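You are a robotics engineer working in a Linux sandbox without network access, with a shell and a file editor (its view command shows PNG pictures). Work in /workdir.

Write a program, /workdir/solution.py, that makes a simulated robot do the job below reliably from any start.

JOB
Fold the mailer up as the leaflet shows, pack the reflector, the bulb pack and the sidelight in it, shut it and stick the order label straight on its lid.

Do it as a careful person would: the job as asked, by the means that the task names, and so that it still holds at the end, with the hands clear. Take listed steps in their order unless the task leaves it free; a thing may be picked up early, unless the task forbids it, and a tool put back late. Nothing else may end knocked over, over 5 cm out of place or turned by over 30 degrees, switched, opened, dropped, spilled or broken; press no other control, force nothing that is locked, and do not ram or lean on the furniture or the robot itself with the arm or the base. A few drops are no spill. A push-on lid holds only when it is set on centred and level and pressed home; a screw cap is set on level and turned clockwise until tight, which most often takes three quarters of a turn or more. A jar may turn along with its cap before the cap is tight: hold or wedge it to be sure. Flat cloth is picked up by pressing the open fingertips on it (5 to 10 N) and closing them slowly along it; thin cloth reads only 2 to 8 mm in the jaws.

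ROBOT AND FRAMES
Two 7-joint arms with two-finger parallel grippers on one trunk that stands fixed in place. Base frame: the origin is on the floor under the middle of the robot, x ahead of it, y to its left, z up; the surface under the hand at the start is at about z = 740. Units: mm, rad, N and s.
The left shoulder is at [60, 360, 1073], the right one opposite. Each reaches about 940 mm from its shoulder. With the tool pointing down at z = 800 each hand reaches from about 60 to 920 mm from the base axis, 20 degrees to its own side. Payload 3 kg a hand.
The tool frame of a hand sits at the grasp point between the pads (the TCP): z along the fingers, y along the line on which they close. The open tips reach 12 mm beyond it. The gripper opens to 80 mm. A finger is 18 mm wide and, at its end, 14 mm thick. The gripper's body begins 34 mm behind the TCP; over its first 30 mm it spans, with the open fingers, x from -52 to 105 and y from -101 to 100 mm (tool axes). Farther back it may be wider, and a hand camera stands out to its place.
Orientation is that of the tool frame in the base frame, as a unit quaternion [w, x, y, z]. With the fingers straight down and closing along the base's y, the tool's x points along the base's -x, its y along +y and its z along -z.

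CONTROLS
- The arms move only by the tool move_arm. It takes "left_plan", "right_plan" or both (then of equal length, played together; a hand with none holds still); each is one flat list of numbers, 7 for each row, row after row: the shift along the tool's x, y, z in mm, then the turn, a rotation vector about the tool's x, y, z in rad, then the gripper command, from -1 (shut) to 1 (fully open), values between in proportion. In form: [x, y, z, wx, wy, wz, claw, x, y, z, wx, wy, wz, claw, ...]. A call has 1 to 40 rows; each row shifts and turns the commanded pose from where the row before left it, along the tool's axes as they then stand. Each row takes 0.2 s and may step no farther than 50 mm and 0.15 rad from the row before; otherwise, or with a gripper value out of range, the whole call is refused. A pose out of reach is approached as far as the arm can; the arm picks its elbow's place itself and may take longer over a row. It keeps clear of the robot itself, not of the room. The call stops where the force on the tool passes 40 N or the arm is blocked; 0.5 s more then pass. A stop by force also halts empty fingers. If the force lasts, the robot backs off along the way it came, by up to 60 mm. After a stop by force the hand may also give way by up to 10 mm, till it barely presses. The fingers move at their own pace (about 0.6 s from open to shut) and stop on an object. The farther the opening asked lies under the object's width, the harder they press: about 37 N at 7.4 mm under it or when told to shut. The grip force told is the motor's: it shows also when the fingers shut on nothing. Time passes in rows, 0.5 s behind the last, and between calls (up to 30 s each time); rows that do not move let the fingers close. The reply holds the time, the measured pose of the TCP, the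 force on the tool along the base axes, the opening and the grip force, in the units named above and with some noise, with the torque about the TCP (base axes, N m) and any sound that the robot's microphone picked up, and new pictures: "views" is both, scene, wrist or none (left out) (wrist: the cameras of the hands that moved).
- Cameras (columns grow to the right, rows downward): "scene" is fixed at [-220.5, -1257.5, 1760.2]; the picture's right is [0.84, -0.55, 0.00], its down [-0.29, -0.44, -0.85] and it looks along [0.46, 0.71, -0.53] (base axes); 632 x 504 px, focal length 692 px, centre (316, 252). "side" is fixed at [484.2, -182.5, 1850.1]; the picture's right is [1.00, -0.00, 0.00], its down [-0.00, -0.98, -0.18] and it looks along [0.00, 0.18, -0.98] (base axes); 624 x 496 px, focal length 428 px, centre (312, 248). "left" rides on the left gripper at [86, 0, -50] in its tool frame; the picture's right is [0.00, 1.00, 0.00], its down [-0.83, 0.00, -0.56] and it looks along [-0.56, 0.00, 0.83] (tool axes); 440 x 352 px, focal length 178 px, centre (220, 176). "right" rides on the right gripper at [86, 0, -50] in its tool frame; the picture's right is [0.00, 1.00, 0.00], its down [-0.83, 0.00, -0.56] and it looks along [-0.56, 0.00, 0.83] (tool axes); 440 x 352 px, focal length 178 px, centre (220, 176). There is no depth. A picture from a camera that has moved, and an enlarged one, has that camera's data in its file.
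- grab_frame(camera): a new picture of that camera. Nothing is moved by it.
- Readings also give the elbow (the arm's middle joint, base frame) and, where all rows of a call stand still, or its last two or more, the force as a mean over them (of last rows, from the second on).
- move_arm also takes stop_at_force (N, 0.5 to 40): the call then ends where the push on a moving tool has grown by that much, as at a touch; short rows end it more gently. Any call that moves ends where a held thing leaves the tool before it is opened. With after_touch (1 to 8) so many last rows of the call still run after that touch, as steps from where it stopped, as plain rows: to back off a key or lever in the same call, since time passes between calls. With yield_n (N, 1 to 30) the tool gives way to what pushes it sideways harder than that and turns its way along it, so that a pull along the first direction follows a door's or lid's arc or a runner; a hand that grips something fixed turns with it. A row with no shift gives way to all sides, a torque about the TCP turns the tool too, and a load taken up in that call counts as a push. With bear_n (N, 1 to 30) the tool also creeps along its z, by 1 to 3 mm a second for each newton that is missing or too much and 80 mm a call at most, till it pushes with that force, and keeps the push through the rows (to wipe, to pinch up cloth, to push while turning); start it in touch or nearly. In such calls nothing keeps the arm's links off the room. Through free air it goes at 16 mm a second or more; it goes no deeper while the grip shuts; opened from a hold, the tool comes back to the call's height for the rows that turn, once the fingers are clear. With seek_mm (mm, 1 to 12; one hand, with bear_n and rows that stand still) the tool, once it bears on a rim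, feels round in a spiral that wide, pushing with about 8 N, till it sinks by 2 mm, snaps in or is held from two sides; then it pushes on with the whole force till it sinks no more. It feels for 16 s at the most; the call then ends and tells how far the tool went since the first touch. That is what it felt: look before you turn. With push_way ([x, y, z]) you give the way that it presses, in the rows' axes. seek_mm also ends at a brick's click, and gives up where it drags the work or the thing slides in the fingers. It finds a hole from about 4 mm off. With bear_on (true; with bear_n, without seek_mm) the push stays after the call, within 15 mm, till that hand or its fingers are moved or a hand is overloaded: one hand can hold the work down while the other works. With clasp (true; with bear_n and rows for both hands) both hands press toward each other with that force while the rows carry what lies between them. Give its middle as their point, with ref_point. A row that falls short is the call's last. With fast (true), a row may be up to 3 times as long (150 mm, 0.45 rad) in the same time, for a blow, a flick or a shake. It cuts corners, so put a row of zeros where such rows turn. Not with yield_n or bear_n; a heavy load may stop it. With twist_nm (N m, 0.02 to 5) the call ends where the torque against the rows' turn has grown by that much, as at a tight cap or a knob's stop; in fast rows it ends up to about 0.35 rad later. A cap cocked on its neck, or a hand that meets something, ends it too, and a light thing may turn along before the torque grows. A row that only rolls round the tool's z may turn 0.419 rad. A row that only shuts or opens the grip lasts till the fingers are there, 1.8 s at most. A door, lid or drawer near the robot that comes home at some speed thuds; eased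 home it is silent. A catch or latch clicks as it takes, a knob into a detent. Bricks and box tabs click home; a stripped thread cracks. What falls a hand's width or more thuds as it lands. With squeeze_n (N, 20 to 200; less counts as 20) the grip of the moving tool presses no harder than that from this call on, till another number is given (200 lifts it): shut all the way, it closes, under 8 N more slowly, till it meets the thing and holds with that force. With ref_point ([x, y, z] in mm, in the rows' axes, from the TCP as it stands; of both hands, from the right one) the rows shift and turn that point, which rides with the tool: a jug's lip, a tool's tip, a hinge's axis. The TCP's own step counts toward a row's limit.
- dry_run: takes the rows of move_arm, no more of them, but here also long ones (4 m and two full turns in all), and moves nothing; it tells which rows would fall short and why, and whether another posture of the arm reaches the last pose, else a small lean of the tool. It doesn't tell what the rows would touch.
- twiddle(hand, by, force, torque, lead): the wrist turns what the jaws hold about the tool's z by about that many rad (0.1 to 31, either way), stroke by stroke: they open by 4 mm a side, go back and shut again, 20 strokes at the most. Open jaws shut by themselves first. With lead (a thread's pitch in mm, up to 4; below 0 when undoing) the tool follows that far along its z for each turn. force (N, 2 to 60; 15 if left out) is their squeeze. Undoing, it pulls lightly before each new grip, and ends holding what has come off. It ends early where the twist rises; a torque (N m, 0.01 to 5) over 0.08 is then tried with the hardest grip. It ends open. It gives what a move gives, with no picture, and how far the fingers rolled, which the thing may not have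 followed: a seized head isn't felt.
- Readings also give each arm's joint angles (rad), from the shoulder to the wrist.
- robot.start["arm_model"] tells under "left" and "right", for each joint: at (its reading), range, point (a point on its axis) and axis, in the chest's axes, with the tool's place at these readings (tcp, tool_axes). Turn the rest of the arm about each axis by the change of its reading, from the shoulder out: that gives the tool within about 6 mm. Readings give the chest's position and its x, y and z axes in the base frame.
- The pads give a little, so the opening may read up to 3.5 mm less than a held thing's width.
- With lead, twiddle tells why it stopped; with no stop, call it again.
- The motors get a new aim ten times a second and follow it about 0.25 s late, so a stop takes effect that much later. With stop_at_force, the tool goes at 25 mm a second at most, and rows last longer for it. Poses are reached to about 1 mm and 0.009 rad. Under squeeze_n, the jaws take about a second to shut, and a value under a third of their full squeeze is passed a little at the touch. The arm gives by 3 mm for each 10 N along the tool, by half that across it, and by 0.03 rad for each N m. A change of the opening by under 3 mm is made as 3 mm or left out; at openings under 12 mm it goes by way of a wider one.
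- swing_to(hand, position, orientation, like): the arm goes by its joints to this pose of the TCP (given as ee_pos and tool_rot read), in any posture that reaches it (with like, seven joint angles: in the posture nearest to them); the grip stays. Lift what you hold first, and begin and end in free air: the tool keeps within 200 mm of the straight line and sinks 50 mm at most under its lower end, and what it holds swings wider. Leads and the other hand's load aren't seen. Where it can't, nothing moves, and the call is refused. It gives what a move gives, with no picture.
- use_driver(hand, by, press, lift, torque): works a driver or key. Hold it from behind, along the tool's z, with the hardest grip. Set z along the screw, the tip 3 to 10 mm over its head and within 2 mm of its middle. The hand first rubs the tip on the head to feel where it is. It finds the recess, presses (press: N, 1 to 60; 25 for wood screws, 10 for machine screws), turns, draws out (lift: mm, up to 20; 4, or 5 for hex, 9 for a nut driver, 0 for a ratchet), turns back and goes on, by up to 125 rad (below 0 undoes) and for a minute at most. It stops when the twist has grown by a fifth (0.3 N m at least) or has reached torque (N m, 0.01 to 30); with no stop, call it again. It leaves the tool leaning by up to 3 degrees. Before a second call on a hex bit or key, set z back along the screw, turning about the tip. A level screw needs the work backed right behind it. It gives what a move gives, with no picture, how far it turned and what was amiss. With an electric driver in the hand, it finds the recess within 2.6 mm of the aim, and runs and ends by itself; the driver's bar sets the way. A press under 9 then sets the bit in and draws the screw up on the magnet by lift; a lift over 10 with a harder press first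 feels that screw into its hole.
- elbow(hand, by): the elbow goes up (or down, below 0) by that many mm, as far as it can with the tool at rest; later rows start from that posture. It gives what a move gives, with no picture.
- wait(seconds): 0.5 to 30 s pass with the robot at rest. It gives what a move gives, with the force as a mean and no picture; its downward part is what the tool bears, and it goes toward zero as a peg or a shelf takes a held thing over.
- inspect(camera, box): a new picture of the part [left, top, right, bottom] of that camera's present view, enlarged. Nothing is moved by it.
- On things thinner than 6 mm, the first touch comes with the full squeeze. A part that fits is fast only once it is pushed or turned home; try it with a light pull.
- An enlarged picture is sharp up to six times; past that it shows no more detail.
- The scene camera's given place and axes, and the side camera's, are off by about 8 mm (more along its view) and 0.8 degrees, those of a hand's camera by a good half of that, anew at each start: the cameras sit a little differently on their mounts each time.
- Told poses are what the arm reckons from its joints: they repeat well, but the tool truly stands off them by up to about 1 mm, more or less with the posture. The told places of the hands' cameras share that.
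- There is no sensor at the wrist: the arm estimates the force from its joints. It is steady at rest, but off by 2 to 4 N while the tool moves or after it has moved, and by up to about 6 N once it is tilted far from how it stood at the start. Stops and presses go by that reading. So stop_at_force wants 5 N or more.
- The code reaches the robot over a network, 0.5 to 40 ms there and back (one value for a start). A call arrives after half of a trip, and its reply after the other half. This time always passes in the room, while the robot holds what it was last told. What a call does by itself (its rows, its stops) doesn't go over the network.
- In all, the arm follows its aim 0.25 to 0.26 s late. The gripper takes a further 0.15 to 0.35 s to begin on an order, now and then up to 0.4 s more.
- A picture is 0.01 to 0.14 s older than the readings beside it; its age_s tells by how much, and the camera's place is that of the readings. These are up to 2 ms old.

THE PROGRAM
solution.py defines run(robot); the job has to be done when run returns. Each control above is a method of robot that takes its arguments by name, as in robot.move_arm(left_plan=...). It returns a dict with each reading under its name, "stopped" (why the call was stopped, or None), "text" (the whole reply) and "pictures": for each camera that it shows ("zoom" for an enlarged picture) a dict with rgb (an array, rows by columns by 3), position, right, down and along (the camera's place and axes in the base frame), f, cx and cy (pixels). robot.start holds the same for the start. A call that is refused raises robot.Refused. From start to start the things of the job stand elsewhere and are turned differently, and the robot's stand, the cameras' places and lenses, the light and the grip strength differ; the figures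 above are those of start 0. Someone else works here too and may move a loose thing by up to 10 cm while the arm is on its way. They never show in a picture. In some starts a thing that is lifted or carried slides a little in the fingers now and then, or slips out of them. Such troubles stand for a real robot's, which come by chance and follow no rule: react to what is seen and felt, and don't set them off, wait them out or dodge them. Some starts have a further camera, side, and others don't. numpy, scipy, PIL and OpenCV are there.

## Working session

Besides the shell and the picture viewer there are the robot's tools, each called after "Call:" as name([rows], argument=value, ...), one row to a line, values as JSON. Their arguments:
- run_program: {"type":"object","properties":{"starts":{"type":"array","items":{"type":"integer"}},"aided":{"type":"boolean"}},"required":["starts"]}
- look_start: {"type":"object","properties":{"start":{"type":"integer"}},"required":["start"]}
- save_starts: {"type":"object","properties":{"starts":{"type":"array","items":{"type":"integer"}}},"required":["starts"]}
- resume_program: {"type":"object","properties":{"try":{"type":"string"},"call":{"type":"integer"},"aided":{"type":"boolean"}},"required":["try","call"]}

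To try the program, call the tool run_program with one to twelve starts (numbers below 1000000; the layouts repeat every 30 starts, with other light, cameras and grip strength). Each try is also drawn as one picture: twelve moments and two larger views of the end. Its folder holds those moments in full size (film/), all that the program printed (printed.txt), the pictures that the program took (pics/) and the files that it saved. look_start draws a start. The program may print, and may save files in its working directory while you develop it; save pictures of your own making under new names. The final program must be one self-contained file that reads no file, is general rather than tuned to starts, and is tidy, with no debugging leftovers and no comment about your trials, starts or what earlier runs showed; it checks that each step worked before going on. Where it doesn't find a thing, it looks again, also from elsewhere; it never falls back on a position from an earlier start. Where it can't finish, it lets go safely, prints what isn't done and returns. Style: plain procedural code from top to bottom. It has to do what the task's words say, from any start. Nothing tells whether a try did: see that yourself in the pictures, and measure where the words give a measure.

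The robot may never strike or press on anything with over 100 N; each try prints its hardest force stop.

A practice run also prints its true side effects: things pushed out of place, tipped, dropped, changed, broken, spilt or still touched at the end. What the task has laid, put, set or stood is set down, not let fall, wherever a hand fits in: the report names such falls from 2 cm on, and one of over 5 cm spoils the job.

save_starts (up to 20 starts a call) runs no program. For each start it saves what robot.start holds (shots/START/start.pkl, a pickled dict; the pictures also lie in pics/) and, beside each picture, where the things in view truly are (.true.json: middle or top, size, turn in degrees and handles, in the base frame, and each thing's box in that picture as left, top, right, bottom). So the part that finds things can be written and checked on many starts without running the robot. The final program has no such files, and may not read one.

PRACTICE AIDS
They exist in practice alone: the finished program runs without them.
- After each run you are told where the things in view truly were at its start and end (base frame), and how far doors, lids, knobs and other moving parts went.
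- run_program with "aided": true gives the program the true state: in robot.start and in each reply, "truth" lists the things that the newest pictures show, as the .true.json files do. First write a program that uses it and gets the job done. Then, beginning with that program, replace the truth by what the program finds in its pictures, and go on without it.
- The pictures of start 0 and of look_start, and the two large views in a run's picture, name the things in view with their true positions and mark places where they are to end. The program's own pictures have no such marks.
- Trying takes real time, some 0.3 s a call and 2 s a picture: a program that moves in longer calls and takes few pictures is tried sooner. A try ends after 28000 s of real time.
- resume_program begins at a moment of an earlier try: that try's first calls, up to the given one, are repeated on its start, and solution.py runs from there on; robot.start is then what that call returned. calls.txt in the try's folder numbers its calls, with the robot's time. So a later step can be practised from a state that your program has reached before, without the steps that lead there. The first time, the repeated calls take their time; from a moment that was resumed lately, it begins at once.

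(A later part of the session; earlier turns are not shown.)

```bash
cd /workdir && sed -n 420,950p src/all.py
```

```text
    return cv2.morphologyEx(votes, cv2.MORPH_CLOSE, np.ones((print_cells, print_cells)))


def match(votes, outline, yaws, rim=3):
    """The place where `outline` best covers the map's votes, and how well."""
    half = int(np.linalg.norm(outline, axis=1).max() / 4) + rim + 1
    padded = cv2.copyMakeBorder(votes.astype(np.float32), *[half] * 4, cv2.BORDER_CONSTANT, value=0)
    disc = cv2.getStructuringElement(cv2.MORPH_ELLIPSE, (2 * rim + 1, 2 * rim + 1))
    fits = []
    for yaw in yaws:
        inside = np.zeros((2 * half + 1, 2 * half + 1), np.float32)
        cv2.fillPoly(inside, [np.int32(16 * (placed(outline, (0, 0, yaw))[:, ::-1] / 4 + half))], 1, shift=4)
        pattern = 2 * inside - cv2.dilate(inside, disc)
        scores = cv2.matchTemplate(padded, pattern, cv2.TM_CCORR) / np.abs(pattern).sum()
        fits.append((vec(*MAP[np.unravel_index(scores.argmax(), scores.shape)], yaw), scores.max()))
    return max(fits, key=lambda fit: fit[1])


def outline_height(view, edges, points, out):
    """A side that faces the camera ends at its foot, any other at its top."""
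    return np.where(((camera_of(view)[0][:2] - points) * out).sum(-1) > 0, edges[:, 4], edges[:, 5])


def find_edges(view, name, edges, place, reach):
    """Where the thing ends in the picture, within `reach` pixels of these edges: rows (x, y, z, u, v, nu, nv)."""
    points, out = placed(edges[:, :2], place), placed(edges[:, 2:4], (0, 0, place[2]))
    z = outline_height(view, edges, points, out)
    uv = project(view, lifted(points, z))
    tangent = project(view, lifted(points + out[:, ::-1] * (-1, 1), z)) - uv
    normal = tangent[:, ::-1] * (-1, 1) / (np.linalg.norm(tangent, axis=1, keepdims=True) + 1e-9)
    steps = np.arange(-reach - 4, reach + 4.1, 0.5)
    profiles = sample(likeness(name, view['rgb']), uv[:, None] + steps[:, None] * normal[:, None])
    windows = np.lib.stride_tricks.sliding_window_view(profiles, 17, 1)
    bare_beyond = windows[..., 13:].mean(2) < 0.4
    falls = np.nan_to_num((windows[..., 4:8].mean(2) - windows[..., 9:13].mean(2)) * bare_beyond)
    best = falls.argmax(1)
    window = windows[np.arange(len(best)), best]
    inner, outer = window[:, 1:4].mean(1), window[:, 13:16].mean(1)
    good = (inner - outer > 0.35) & (falls.max(1) > 0.2) & np.isfinite(window).all(1)
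    shift = steps[best + 4] - 0.25 + 0.5 * (window[:, 4:13] - outer[:, None]).sum(1) / np.maximum(inner - outer, 0.1)
    return np.c_[edges[:, :2], z, uv + shift[:, None] * normal, normal][good]


def misses(views, found, place):
    """How far, in pixels, the edges of a thing at `place` lie from those that were found in the views."""
    pixels = []
    for view, rows in zip(views, found):
        expected = project(view, lifted(placed(rows[:, :2], place), rows[:, 2]))
        pixels.append(((expected - rows[:, 3:5]) * rows[:, 5:]).sum(1))
    return np.concatenate(pixels)


def softened(pixels):
    """Gives stray edges little weight in a fit."""
    return pixels / np.sqrt(1 + np.abs(pixels) / 0.3)


def refine(views, name, edges, place, reaches=(8, 4, 2)):
    """Fits the place of a prism to its edges in the views; also gives the share of them that fit."""
    def residuals(x):
        return np.r_[softened(misses(views, found, x)), 0.01 * (x - start)]

    for reach in reaches:
        found, start = [find_edges(view, name, edges, place, reach) for view in views], vec(*place)
        place = least_squares(residuals, start, max_nfev=15).x
    return place, (np.abs(misses(views, found, place)) < 1.5).sum() / len(edges) / len(views)


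def calibrate(views, place):
    """Fits the place of the flat blank and the mounts of both cameras to the views."""
    def residuals(x):
        S['mount'] = {'left': x[3:9], 'right': x[9:]}
        return np.r_[softened(misses(views, found, x[:3])), 0.3 * x[3:] / np.tile([4, 4, 7, 0.5, 0.5, 0.5], 2)]

    x = np.r_[place, S['mount']['left'], S['mount']['right']]
    for reach in (10, 4, 2):
        found = [find_edges(view, 'card', edges_of(BLANK), x[:3], reach) for view in views]
        x = least_squares(residuals, x, x_scale='jac', max_nfev=12).x
        residuals(x)
    return x[:3]


def search_card(views, edges, place):
    """For each of some turns, the place near `place` where the most edges have card on their inner side alone."""
    shifts = np.mgrid[-128:129:8.0, -128:129:8.0].reshape(2, -1).T
    guesses = []
    for yaw in place[2] + np.arange(-42, 43, 6):
        points, out = placed(edges[:, :2], (*place[:2], yaw)) + shifts[:, None], placed(edges[:, 2:4], (0, 0, yaw))
        scores = 0
        for view in views:
            z = outline_height(view, edges, points, out)
            inner, outer = (likeness('card', colours_at(view, lifted(points + way * out, z))) for way in (-8, 8))
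            scores += ((inner > 0.4) & (outer < 0.4)).sum(1)
        guesses.append(vec(*(place[:2] + shifts[scores.argmax()]), yaw))
    return guesses


def find_good(views, name):
    on_table = MAP[..., 1] < S['left edge']
    return match(votes_of(views, name, 14, 3) * on_table, rounded(*GOODS[name]), range(-90, 90, 10))


def find_label(views):
    before_leaflet = MAP[..., 0] < S['leaflet'].min() + 60
    return match(votes_of(views, 'label', LABEL_HEIGHT, 4) * before_leaflet, LABEL, range(-170, -10, 5))


def find_leaflet(views):
    """For each y of the map, the x at which the leaflet begins."""
    corners = np.int32((placed(BLANK, S['mailer']) - MAP[0, 0])[:, ::-1] / 4 + 0.5)
    blank = cv2.dilate(cv2.fillPoly(np.zeros(MAP.shape[:2], np.uint8), [corners], 1), np.ones((5, 5)))
    shown = np.uint8((votes_of(views, 'leaflet', 0) > 0) & (MAP[..., 0] > S['mailer'][0]) & (blank == 0))
    _, parts, sizes, _ = cv2.connectedComponentsWithStats(cv2.morphologyEx(shown, cv2.MORPH_OPEN, np.ones((5, 5))))
    if len(sizes) < 2:
        raise Trouble('the leaflet was not found')
    leaflet = cv2.dilate(np.uint8(parts == 1 + sizes[1:, 4].argmax()), np.ones((1, 9)))
    return np.where(leaflet, MAP[..., 0], 2000).min(0)


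def table_edge(views, axis, start, way, band):
    """The first line that runs right across `band`, going along `axis` from `start`; else where the views end."""
    grid = np.moveaxis(MAP, axis, 0)
    grid = np.ascontiguousarray(grid[:, (grid[0, :, 1 - axis] > band[0]) & (grid[0, :, 1 - axis] < band[1])])
    rgb = np.concatenate([colours_at(view, lifted(grid, 0)) for view in views], 1)
    steps = np.ma.median(np.ma.masked_invalid(np.abs(rgb[4:] - rgb[:-4]).sum(2)), axis=1).filled(1)
    steps[[0, -1]] = 1
    lines = grid[2:-2, 0, axis][steps > 0.18]
    return lines[way * (lines - start) > 0][::way][0] + 4 * way


# ------------------------------------------------------------------------------------------------ looking for things

def look_from(poses):
    """Takes the hands to their poses, high over the work, and returns their views."""
    move_both({hand: way_over(hand, pose, pose[0][2] - TABLE) + [pose] for hand, pose in poses.items()})
    S['views'] = [snapshot(hand) for hand in poses]
    return S['views']


def look_around(hands=HANDS, rise=0.0):
    """Views of the whole table."""
    views = []
    for x, y, z, camera, lean in ((560, 440, 350, 90, 12), (560, 180, 320, 90, 0), (690, 190, 320, 20, 0),
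                                  (580, 170, 320, 180, 0), (400, 170, 320, 180, 0)):
        views += look_from({hand: (vec(x - rise, SIDE[hand] * y - 40, TABLE + z + rise),
                                   attitude(SIDE[hand] * camera, lean, -90 * SIDE[hand]), 80) for hand in hands})
    return views


def survey():
    """Finds the blank, the goods, the label, the leaflet and the table's edges, and how the cameras sit."""
    for rise in (0, 40):
        views = look_around(rise=rise)
        blank, quality = match(votes_of(views, 'card', 3), BLANK, range(-180, 180, 4), 8)
        log('blank', blank, quality)  # DEV
        if quality < 0.6:
            continue
        S['mailer'] = calibrate(views, blank)
        S['leaflet'] = find_leaflet(views)
        found = {name: find_good(views, name) for name in GOODS}
        found['label'] = find_label(views[1:4:2])
        log(S['mailer'], S['mount'], found)  # DEV
        if min(quality for _, quality in found.values()) < 0.3:
            continue
        S['goods'] = {name: found[name][0] for name in GOODS}
        S['label'] = refine(views[1:2], 'label', LABEL_EDGES, found['label'][0])[0]
        places = np.array([place for place, _ in found.values()])
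        near = max(table_edge(views, 0, places[:, 0].min() - 30, -1, (-700, 450)), S['leaflet'].min() - 560)
        S['near edge'] = near
        S['left edge'] = table_edge(views, 1, max(places[:, 1].max() + 30, 380), 1, (near + 20, near + 450))
        log('near', near, 'end', S['left edge'], 'far', S['leaflet'].min())  # DEV
        return
    raise Trouble('not all things of the job were found')


def look_at_mailer(hands=HANDS, aside=True):
    """Measures anew where the mailer is; if it isn't near its last place, looks from over the card that shows."""
    edges, guess = mailer_edges(), vec(*S['mailer'])
    for height in (280, 310, 340):
        x, y = placed(MIDDLE * ('back wall' not in S['folded']), guess)
        views = look_from({hand: (vec(max(x - 100, 380), y + 150 * SIDE[hand], TABLE + height), attitude(180), 80)
                           for hand in hands})
        place, share = refine(views, 'card', edges, guess)
        if share < 0.6:
            fits = [refine(views, 'card', edges, start) for start in search_card(views, edges[::2], guess)]
            place, share = max([(place, share)] + fits, key=lambda fit: fit[1])
        log(f"  look#{S['n']}", place.round(1), 'moved', (place - S['mailer']).round(1), round(share, 2))  # DEV
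        if share > 0.42:
            S['mailer'] = place
            if aside:
                rest(*hands)
            return
        card = MAP[(votes_of(views, 'card', 20) > 0) & (MAP[..., 0] < S['leaflet'])]
        if len(card) > 300:
            guess[:2] = np.median(card, 0) - (45, 0)
    rest(*hands)
    raise Trouble('the mailer was not found')


def is_bare(xs, ys, zs, side=1):
    """Did the last look show no card at these points of the mailer's frame?"""
    points = np.array([[on_mailer((x, y, z), np.eye(3), 0, (0, 0, 0), side)[0] for x in xs for y in ys for z in zs]])
    bare = np.any([likeness('card', colours_at(view, points)) < 0.4 for view in S['views']], 0)
    log('  bare', xs, ys, zs, side, bare.mean().round(2))  # DEV
    return bool(bare.mean() > 0.6)


def is_folded(part, *points):
    """Looks whether the part has left these points, and keeps the record of what is folded."""
    S['folded'].add(part)
    look_at_mailer()
    if not is_bare(*points):
        S['folded'].discard(part)
    return part in S['folded']


def search_good(hand, name):
    """Looks for the thing from over its last place, then from another side, and then all over the table."""
    x, y, _ = S['goods'][name]
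    for camera, height in ((180, 250), (100, 300)):
        position = vec(np.clip(x + 50, 420, 720), min(y, 380), TABLE + height)
        views = look_from({hand: (position, attitude(camera * SIDE[hand]), 80)})
        place, quality = find_good(views, name)
        log('  search', name, place, quality)  # DEV
        if quality > 0.4:
            return refine(views, name, good_edges(name), place)[0]
    place, quality = find_good(look_around([hand]), name)
    if quality < 0.3:
        raise Trouble(f'the {name} was not found')
    return place


# ------------------------------------------------------------------------------------------------ planning the table

# A clasp is a pair of opposite ends of the blank, and for each hand how it is turned and leant at its end.
ENDS = (((26, 269.2), (26, -113.3)), ((131.5, 78), (-131.5, 78)), ((131.5, -76), (-131.5, -76)))
BROAD, NARROW, LEANING = (90, 0), (0, 5), (0, 22)
CLASPS = [(ends[::way], styles) for styles in ((BROAD, BROAD), (BROAD, LEANING), (NARROW, NARROW), (NARROW, LEANING))
          for ends in ENDS for way in (1, -1)] + [(ENDS[0][::way], (LEANING, LEANING)) for way in (1, -1)]

# Points on the gripper's body, fingers and camera, in tool axes.
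HAND_SHAPE = np.array(
    [(x, y, z) for x, z in ((-20, -34), (20, -34), (-26, -70), (26, -70)) for y in range(-100, 101, 25)] +
    [(x, y, z) for x, z in ((-9, 12), (9, 12), (-52, -45), (77, -50), (105, -55)) for y in (-15, 15)])


def off_feeder(points):
    """How far the nearest of the points (x, y) stands from the feeder."""
    beyond = np.abs((points - S['label'][:2]) @ rot_z(S['label'][2])[:2, :2] - FEEDER_MIDDLE) - FEEDER_SIZE / 2
    return (np.linalg.norm(np.maximum(beyond, 0), axis=1) + np.minimum(beyond.max(1), 0)).min()


def off_leaflet(points):
    """How far the nearest of the points (x, y) stands before the leaflet."""
    return (np.interp(points[:, 1], MAP[0, :, 1], S['leaflet']) - points[:, 0]).min()


def off_line(point, a, b):
    t = np.clip((point - a) @ (b - a) / ((b - a) @ (b - a) + 1e-9), 0, 1)
    return np.linalg.norm(point - a - t * (b - a))


def choose_places():
    """Where the mailer lies crosswise while its long walls are raised, and where it then stands facing the robot."""
    feeder = placed(rounded(*FEEDER_SIZE, 1) + FEEDER_MIDDLE, S['label'])[:, 1].max()
    near, leaflet = S['near edge'], S['leaflet'].min()
    for x in max(near + 210, min(500, leaflet - 242)) - np.arange(0, 150, 3):
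        S['crosswise'] = vec(x, max(feeder + 290, -80, 300 - 0.8 * x), 0)
        if off_leaflet(placed(BLANK, S['crosswise'])) > 18:
            break
    S['facing'] = vec(min(max(near + 110, 490), leaflet - 195), max(feeder + 380, 0), -90)


def in_the_way(point, margin=45.0):
    """Would a thing at `point` be touched by the mailer or by the fingers that fold it?"""
    crosswise, facing = S['crosswise'], S['facing']
    lanes = [(placed(MIDDLE, S['mailer']), placed(MIDDLE, crosswise), 265),
             (crosswise[:2], facing[:2], 235),
             (*placed([(5, 270), (5, 370)], crosswise), 55),
             (*placed([(-200, -8), (-320, -8)], facing), 35),
             (*placed([(0, 0), (0, 150)], facing), 215)]
    return any(off_line(point, a, b) < half + margin for a, b, half in lanes)


def parking_place(point, others, hands):
    """The free spot nearest to `point` that these hands reach."""
    spots = [vec(S['near edge'] + x, y) for x in range(70, 600, 15) for y in np.arange(150, S['left edge'] - 45, 15)]
    for spot in sorted(spots, key=lambda spot: np.linalg.norm(spot - point)):
        if (off_leaflet(spot + [(75, -105), (75, 0), (75, 105)]) > 0
                and all(335 < np.linalg.norm(spot - SHOULDER[hand]) < 765 for hand in hands)
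                and all(np.linalg.norm(spot - taken) > 108 for taken in others)
                and (len(hands) > 1 or not in_the_way(spot, 52))):
            return spot
    raise Trouble('there is no free spot to put the goods aside')


def clasp_poses(place, clasp, gap, z):
    """The shut fingers of each hand at their end of the blank, `gap` away from it."""
    ends, poses = placed(clasp[0], place), {}
    for hand, end, far_end, (turn, lean) in zip(HANDS, ends, ends[::-1], clasp[1]):
        out = (end - far_end) / np.linalg.norm(end - far_end)
        R = attitude(heading(out) + turn * SIDE[hand], lean, heading(-out))
        face = vec(-9 * cos(turn), -13.5 * sin(turn) * SIDE[hand], 12)
        poses[hand] = (lifted(end + (gap + 2.5 * sin(lean)) * out, z) - R @ face, R, 0)
    return poses


def slant(place, clasp):
    """How far the line between the hands is turned from that between the shoulders."""
    return abs(wrap(heading(np.subtract(*placed(clasp[0], place))) - 90))


def clasp_is_clear(place, clasp):
    """Are both hands over the table, within reach, and clear of the feeder and of the sloping leaflet?"""
    if slant(place, clasp) > 54 or placed(clasp[0], place)[:, 0].min() < S['near edge'] + 20:
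        return False
    for hand, (p, R, _) in clasp_poses(place, clasp, 4, 0).items():
        wrist = np.linalg.norm((p - 250 * R[:, 2])[:2] - SHOULDER[hand])
        shape = HAND_SHAPE @ R.T + p - vec(0, 0, TABLE)
        if (not 318 < wrist < 780 or off_feeder(shape[shape[:, 2] < LABEL_HEIGHT + 9, :2]) < 10
                or off_leaflet(shape[:, :2] - 0.5 * shape[:, 2:] * (1, 0)) < 10):
            return False
    return True


def next_stroke(yaw):
    """The first of the fewest strokes that turn the blank back by `yaw` and lay it crosswise: (clasp, places)."""
    start, target = placed(MIDDLE, S['mailer']), placed(MIDDLE, S['crosswise'])
    shifts, turns = int(np.linalg.norm(target - start) / 15) + 1, int(abs(yaw) / 4.5) + 1
    outline = edges_of(BLANK, spacing=12)[:, :2]
    card = placed(outline, S['mailer'])
    room = min(14, off_feeder(card) - 2), min(8, off_leaflet(card) - 2)

    def place(i, j):
        angle = yaw * (1 - j / turns)
        return vec(*(start + (target - start) * i / shifts - placed(MIDDLE, (0, 0, angle))), angle)

    queue, done = [(0.0, ((0, 0, k),)) for k in range(len(CLASPS))], set()
    while queue:
        cost, path = heapq.heappop(queue)
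        i, j, k = path[-1]
        if path[-1] in done or not (0 <= i <= shifts + 3 and -5 <= j <= turns):
            continue
        done.add(path[-1])
        card = placed(outline, place(i, j))
        if not clasp_is_clear(place(i, j), CLASPS[k]) or off_feeder(card) < room[0] or off_leaflet(card) < room[1]:
            continue
        if (i, j) == (shifts, turns):
            count = [node[2] == path[0][2] for node in path + ((0, 0, None),)].index(False)
            return CLASPS[path[0][2]], [place(*node[:2]) for node in path[:count]]
        awkward = 1 + (slant(place(i, j), CLASPS[k]) / 45) ** 4 + k / 20
        for di, dj in ((1, 1), (1, 0), (0, 1), (1, -1), (-1, 1), (-1, 0), (0, -1)):
            heapq.heappush(queue, (cost + awkward * np.hypot(di, dj), path + ((i + di, j + dj, k),)))
        for other_clasp in range(len(CLASPS)):
            heapq.heappush(queue, (cost + 60, path + ((i, j, other_clasp),)))
    return None


# ------------------------------------------------------------------------------------------------ handling the goods

def over_good(hand, place, z, opening):
    """The grip across a thing that lies at `place`; the hand leans a little at the limits of its reach."""
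    out = place[:2] - SHOULDER[hand]
    lean = (np.clip(np.linalg.norm(out), 325, 772) - np.linalg.norm(out)) / 4.3
    R = attitude(wrap(place[2], 150 * SIDE[hand], 180), lean, heading(out))
    return lifted(placed((8, 0), (*place[:2], heading(R[:, 0]))), z + 5) - 12 * R[:, 2], R, opening


def hand_for(place):
    return 'left' if np.linalg.norm(place[:2] - SHOULDER['left']) > 295 and place[1] > -150 else 'right'


def holds(hand, name):
    return abs(width(hand) - GOODS[name][1]) < 6


def take_good(hand, name):
    """Looks at the thing from close by and grips it; False if it has been moved or isn't in the fingers then."""
    place = S['goods'][name]
    travel(hand, over_good(hand, place, 65, 80), 110)
    order('wait', seconds=0.5)
    seen, share = refine([snapshot(hand)], name, good_edges(name), place, (14, 6, 3))
    log(f"  {name}#{S['n']}", seen.round(1), (seen - place).round(1), round(share, 2))  # DEV
    S['goods'][name] = seen if share > 0.45 else search_good(hand, name)
    if share <= 0.45 or np.linalg.norm(seen[:2] - place[:2]) > 15:
        return False
    if worked(move, hand, [over_good(hand, seen, z, GOODS[name][1] + 25) for z in (50, 30, 15, 6, 0)]):
        grip(hand, 0)
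    else:
        move(hand, [shifted(S['aim'][hand], (0, 0, 50))])
    log('   width', width(hand))  # DEV
    if holds(hand, name):
        return True
    grip(hand, 80)
    return False


def sits_well(hand, name):
    """Is the thing still in the fingers as it was taken?"""
    view, (p, R) = snapshot(hand), measured(hand)
    upright = attitude(0) @ R.T
    view.update(position=upright @ (view['position'] - p) + vec(0, 0, TABLE + 17), axes=upright @ view['axes'])
    place, share = refine([view], name, good_edges(name), (-8, 0, 0), (24, 10, 4))
    log(f"   in hand#{S['n']}", name, place.round(1), round(share, 2), width(hand))  # DEV
    return bool(holds(hand, name) and share > 0.2 and abs(place[0] + 7) < 4.5 and abs(place[2]) < 5)


def set_down(hand, name, spot):
    """Carries the thing low over the table to `spot` and lets go of it there; searches for it if it has slipped out."""
    move(hand, way_over(hand, over_good(hand, spot, 19, 0), 36), step=30)
    S['goods'][name] = spot
    if holds(hand, name):
        worked(move, hand, [over_good(hand, spot, 0.5, 0)], step=6, jolts=0)
        grip(hand, GOODS[name][1] + 25)
    else:
        S['goods'][name] = search_good(hand, name)


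def put_aside(name):
    """Moves the thing to a free spot from which the left hand can take it."""
    hand = hand_for(S['goods'][name])
    if hand == 'right':
        travel('left', (vec(430, 640, TABLE + 300), attitude(180), 80), 300)
    others = [place[:2] for other_name, place in S['goods'].items() if other_name != name]
    spot = vec(*parking_place(S['goods'][name][:2], others, {hand, 'left'}), 0)
    if take_good(hand, name):
        set_down(hand, name, spot)
    rest(hand)


def make_room():
    """Puts aside those of the goods that the folding would touch."""
    choose_places()
    log(S['crosswise'], S['facing'])  # DEV
    for _ in range(12):
        names = [name for name, place in S['goods'].items() if in_the_way(place[:2]) or hand_for(place) == 'right']
        if not names:
            return
        put_aside(max(names, key=lambda name: S['goods'][name][1]))
    raise Trouble('the goods could not be put aside')


# ------------------------------------------------------------------------------------------------- moving the mailer

def slide_blank(clasp, places):
    """Clasps the flat blank between the fingertips of both hands and slides it through the places."""
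    def hands_at(steps):
        return {hand: [clasp_poses(place, clasp, gap, table[hand] + 1.7)[hand] for place, gap in steps]
                for hand in HANDS}

    def off_hand(place):
        return np.linalg.norm(clasp_poses(place, clasp, 0, 0)['left'][0] - S['aim']['left'][0])

    travel_both(clasp_poses(places[0], clasp, 7, 10), 120)
    table = feel_table(clasp_poses(places[0], clasp, 7, 0))
    move_both(hands_at([(places[0], 6), (places[0], 0)]), step=2.5)
    halves = [place for a, b in zip(places, places[1:]) for place in ((a + b) / 2, b)]
    worked(move_both, hands_at([(place, 0) for place in halves + places[-1:]]), jolts=0)
    S['mailer'] = min(halves + places, key=off_hand)
    apart = S['aim']['left'][0] - S['aim']['right'][0]
    out = vec(*apart[:2], 0) / np.linalg.norm(apart)
    move_both({hand: [shifted(S['aim'][hand], out * gap * SIDE[hand] + (0, 0, z))
                      for gap, z in ((2, 0.3), (5, 1.5), (7, 8), (7, 90))] for hand in HANDS})


def lay_crosswise():
    """Slides and turns the flat blank, stroke by stroke, till its front faces the robot's right."""
    for _ in range(14):
        look_at_mailer(aside=False)
        S['mailer'][2] = yaw = wrap(S['mailer'][2])
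        if abs(yaw) < 4 and np.abs(S['mailer'][:2] - S['crosswise'][:2]).max() < 8:
            rest(*HANDS)
            return
        stroke = next_stroke(yaw) or next_stroke(yaw - 360 * np.sign(yaw))
        if not stroke:
            raise Trouble('there is no room to turn the blank')
        log('stroke', stroke[0], stroke[1][0].round(), stroke[1][-1].round())  # DEV
        slide_blank(*stroke)
    raise Trouble('the blank could not be laid crosswise')


def wall_grip(hand, opening, z=45.0, y=0.0, tilt=0.0, aside=25.0):
    """The hold on the front wall; the hand stands and leans `aside`, and `tilt` lifts the far end of the mailer."""
    edge = vec(SIDE_CREASE, 0, 0)
    point = edge + rot_y(tilt) @ (vec(30 + aside, y - LONG_CREASE - 2, z) - edge)
    return on_mailer(point, rot_y(tilt) @ rot_x(2.6) @ attitude(0, aside, 0), opening, side=-SIDE[hand])


def take_front_wall(hand, aside=25.0):
    def at(opening, y):
        return wall_grip(hand, opening, y=y, aside=aside)

    travel(hand, backed(at(40, -30), 40), 250)
    move(hand, [backed(at(40, -3), 35), at(40, -3), at(0, -1), at(0, -1), at(0, 0)], step=15)
    if not 1 < width(hand) < 7:
        raise Trouble('the front wall is not in the fingers')


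def let_go_front_wall(hand):
    pose = shifted(S['aim'][hand], (0, 0, 0), 30)
    clear = backed(pose, 32)
    move(hand, [pose] * 4 + [clear, shifted(clear, rot_z(S['mailer'][2]) @ (0, -30, 15))], step=15)


def drag_mailer(hand, goal):
    """Slides the mailer by its front wall to the place `goal`."""
    take_front_wall(hand, 0)
    start = vec(*S['mailer'])
    n = int(max(np.linalg.norm(goal[:2] - start[:2]) / 15, abs(goal[2] - start[2]) / 5)) + 1
    way = []
    for t in np.arange(n + 1) / n:
        S['mailer'] = start + (goal - start) * t
        way.append(wall_grip(hand, 0, 46.5, aside=0))
    move(hand, way + [wall_grip(hand, 0, 44, aside=0)])
    let_go_front_wall(hand)


def bring_to(place):
    """Slides the mailer to `place`, unless it stands there."""
    for _ in range(3):
        if np.abs(S['mailer'][:2] - place[:2]).max() < 20 and abs(S['mailer'][2] - place[2]) < 8:
            return
        drag_mailer('left', place)
        look_at_mailer()
    raise Trouble('the mailer could not be slid to its place')


# ------------------------------------------------------------------------------------------ the front and back walls

def press_down(hand, point, R, opening):
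    """Presses the fingertips on the card at `point`, which holds the mailer on the table."""
```

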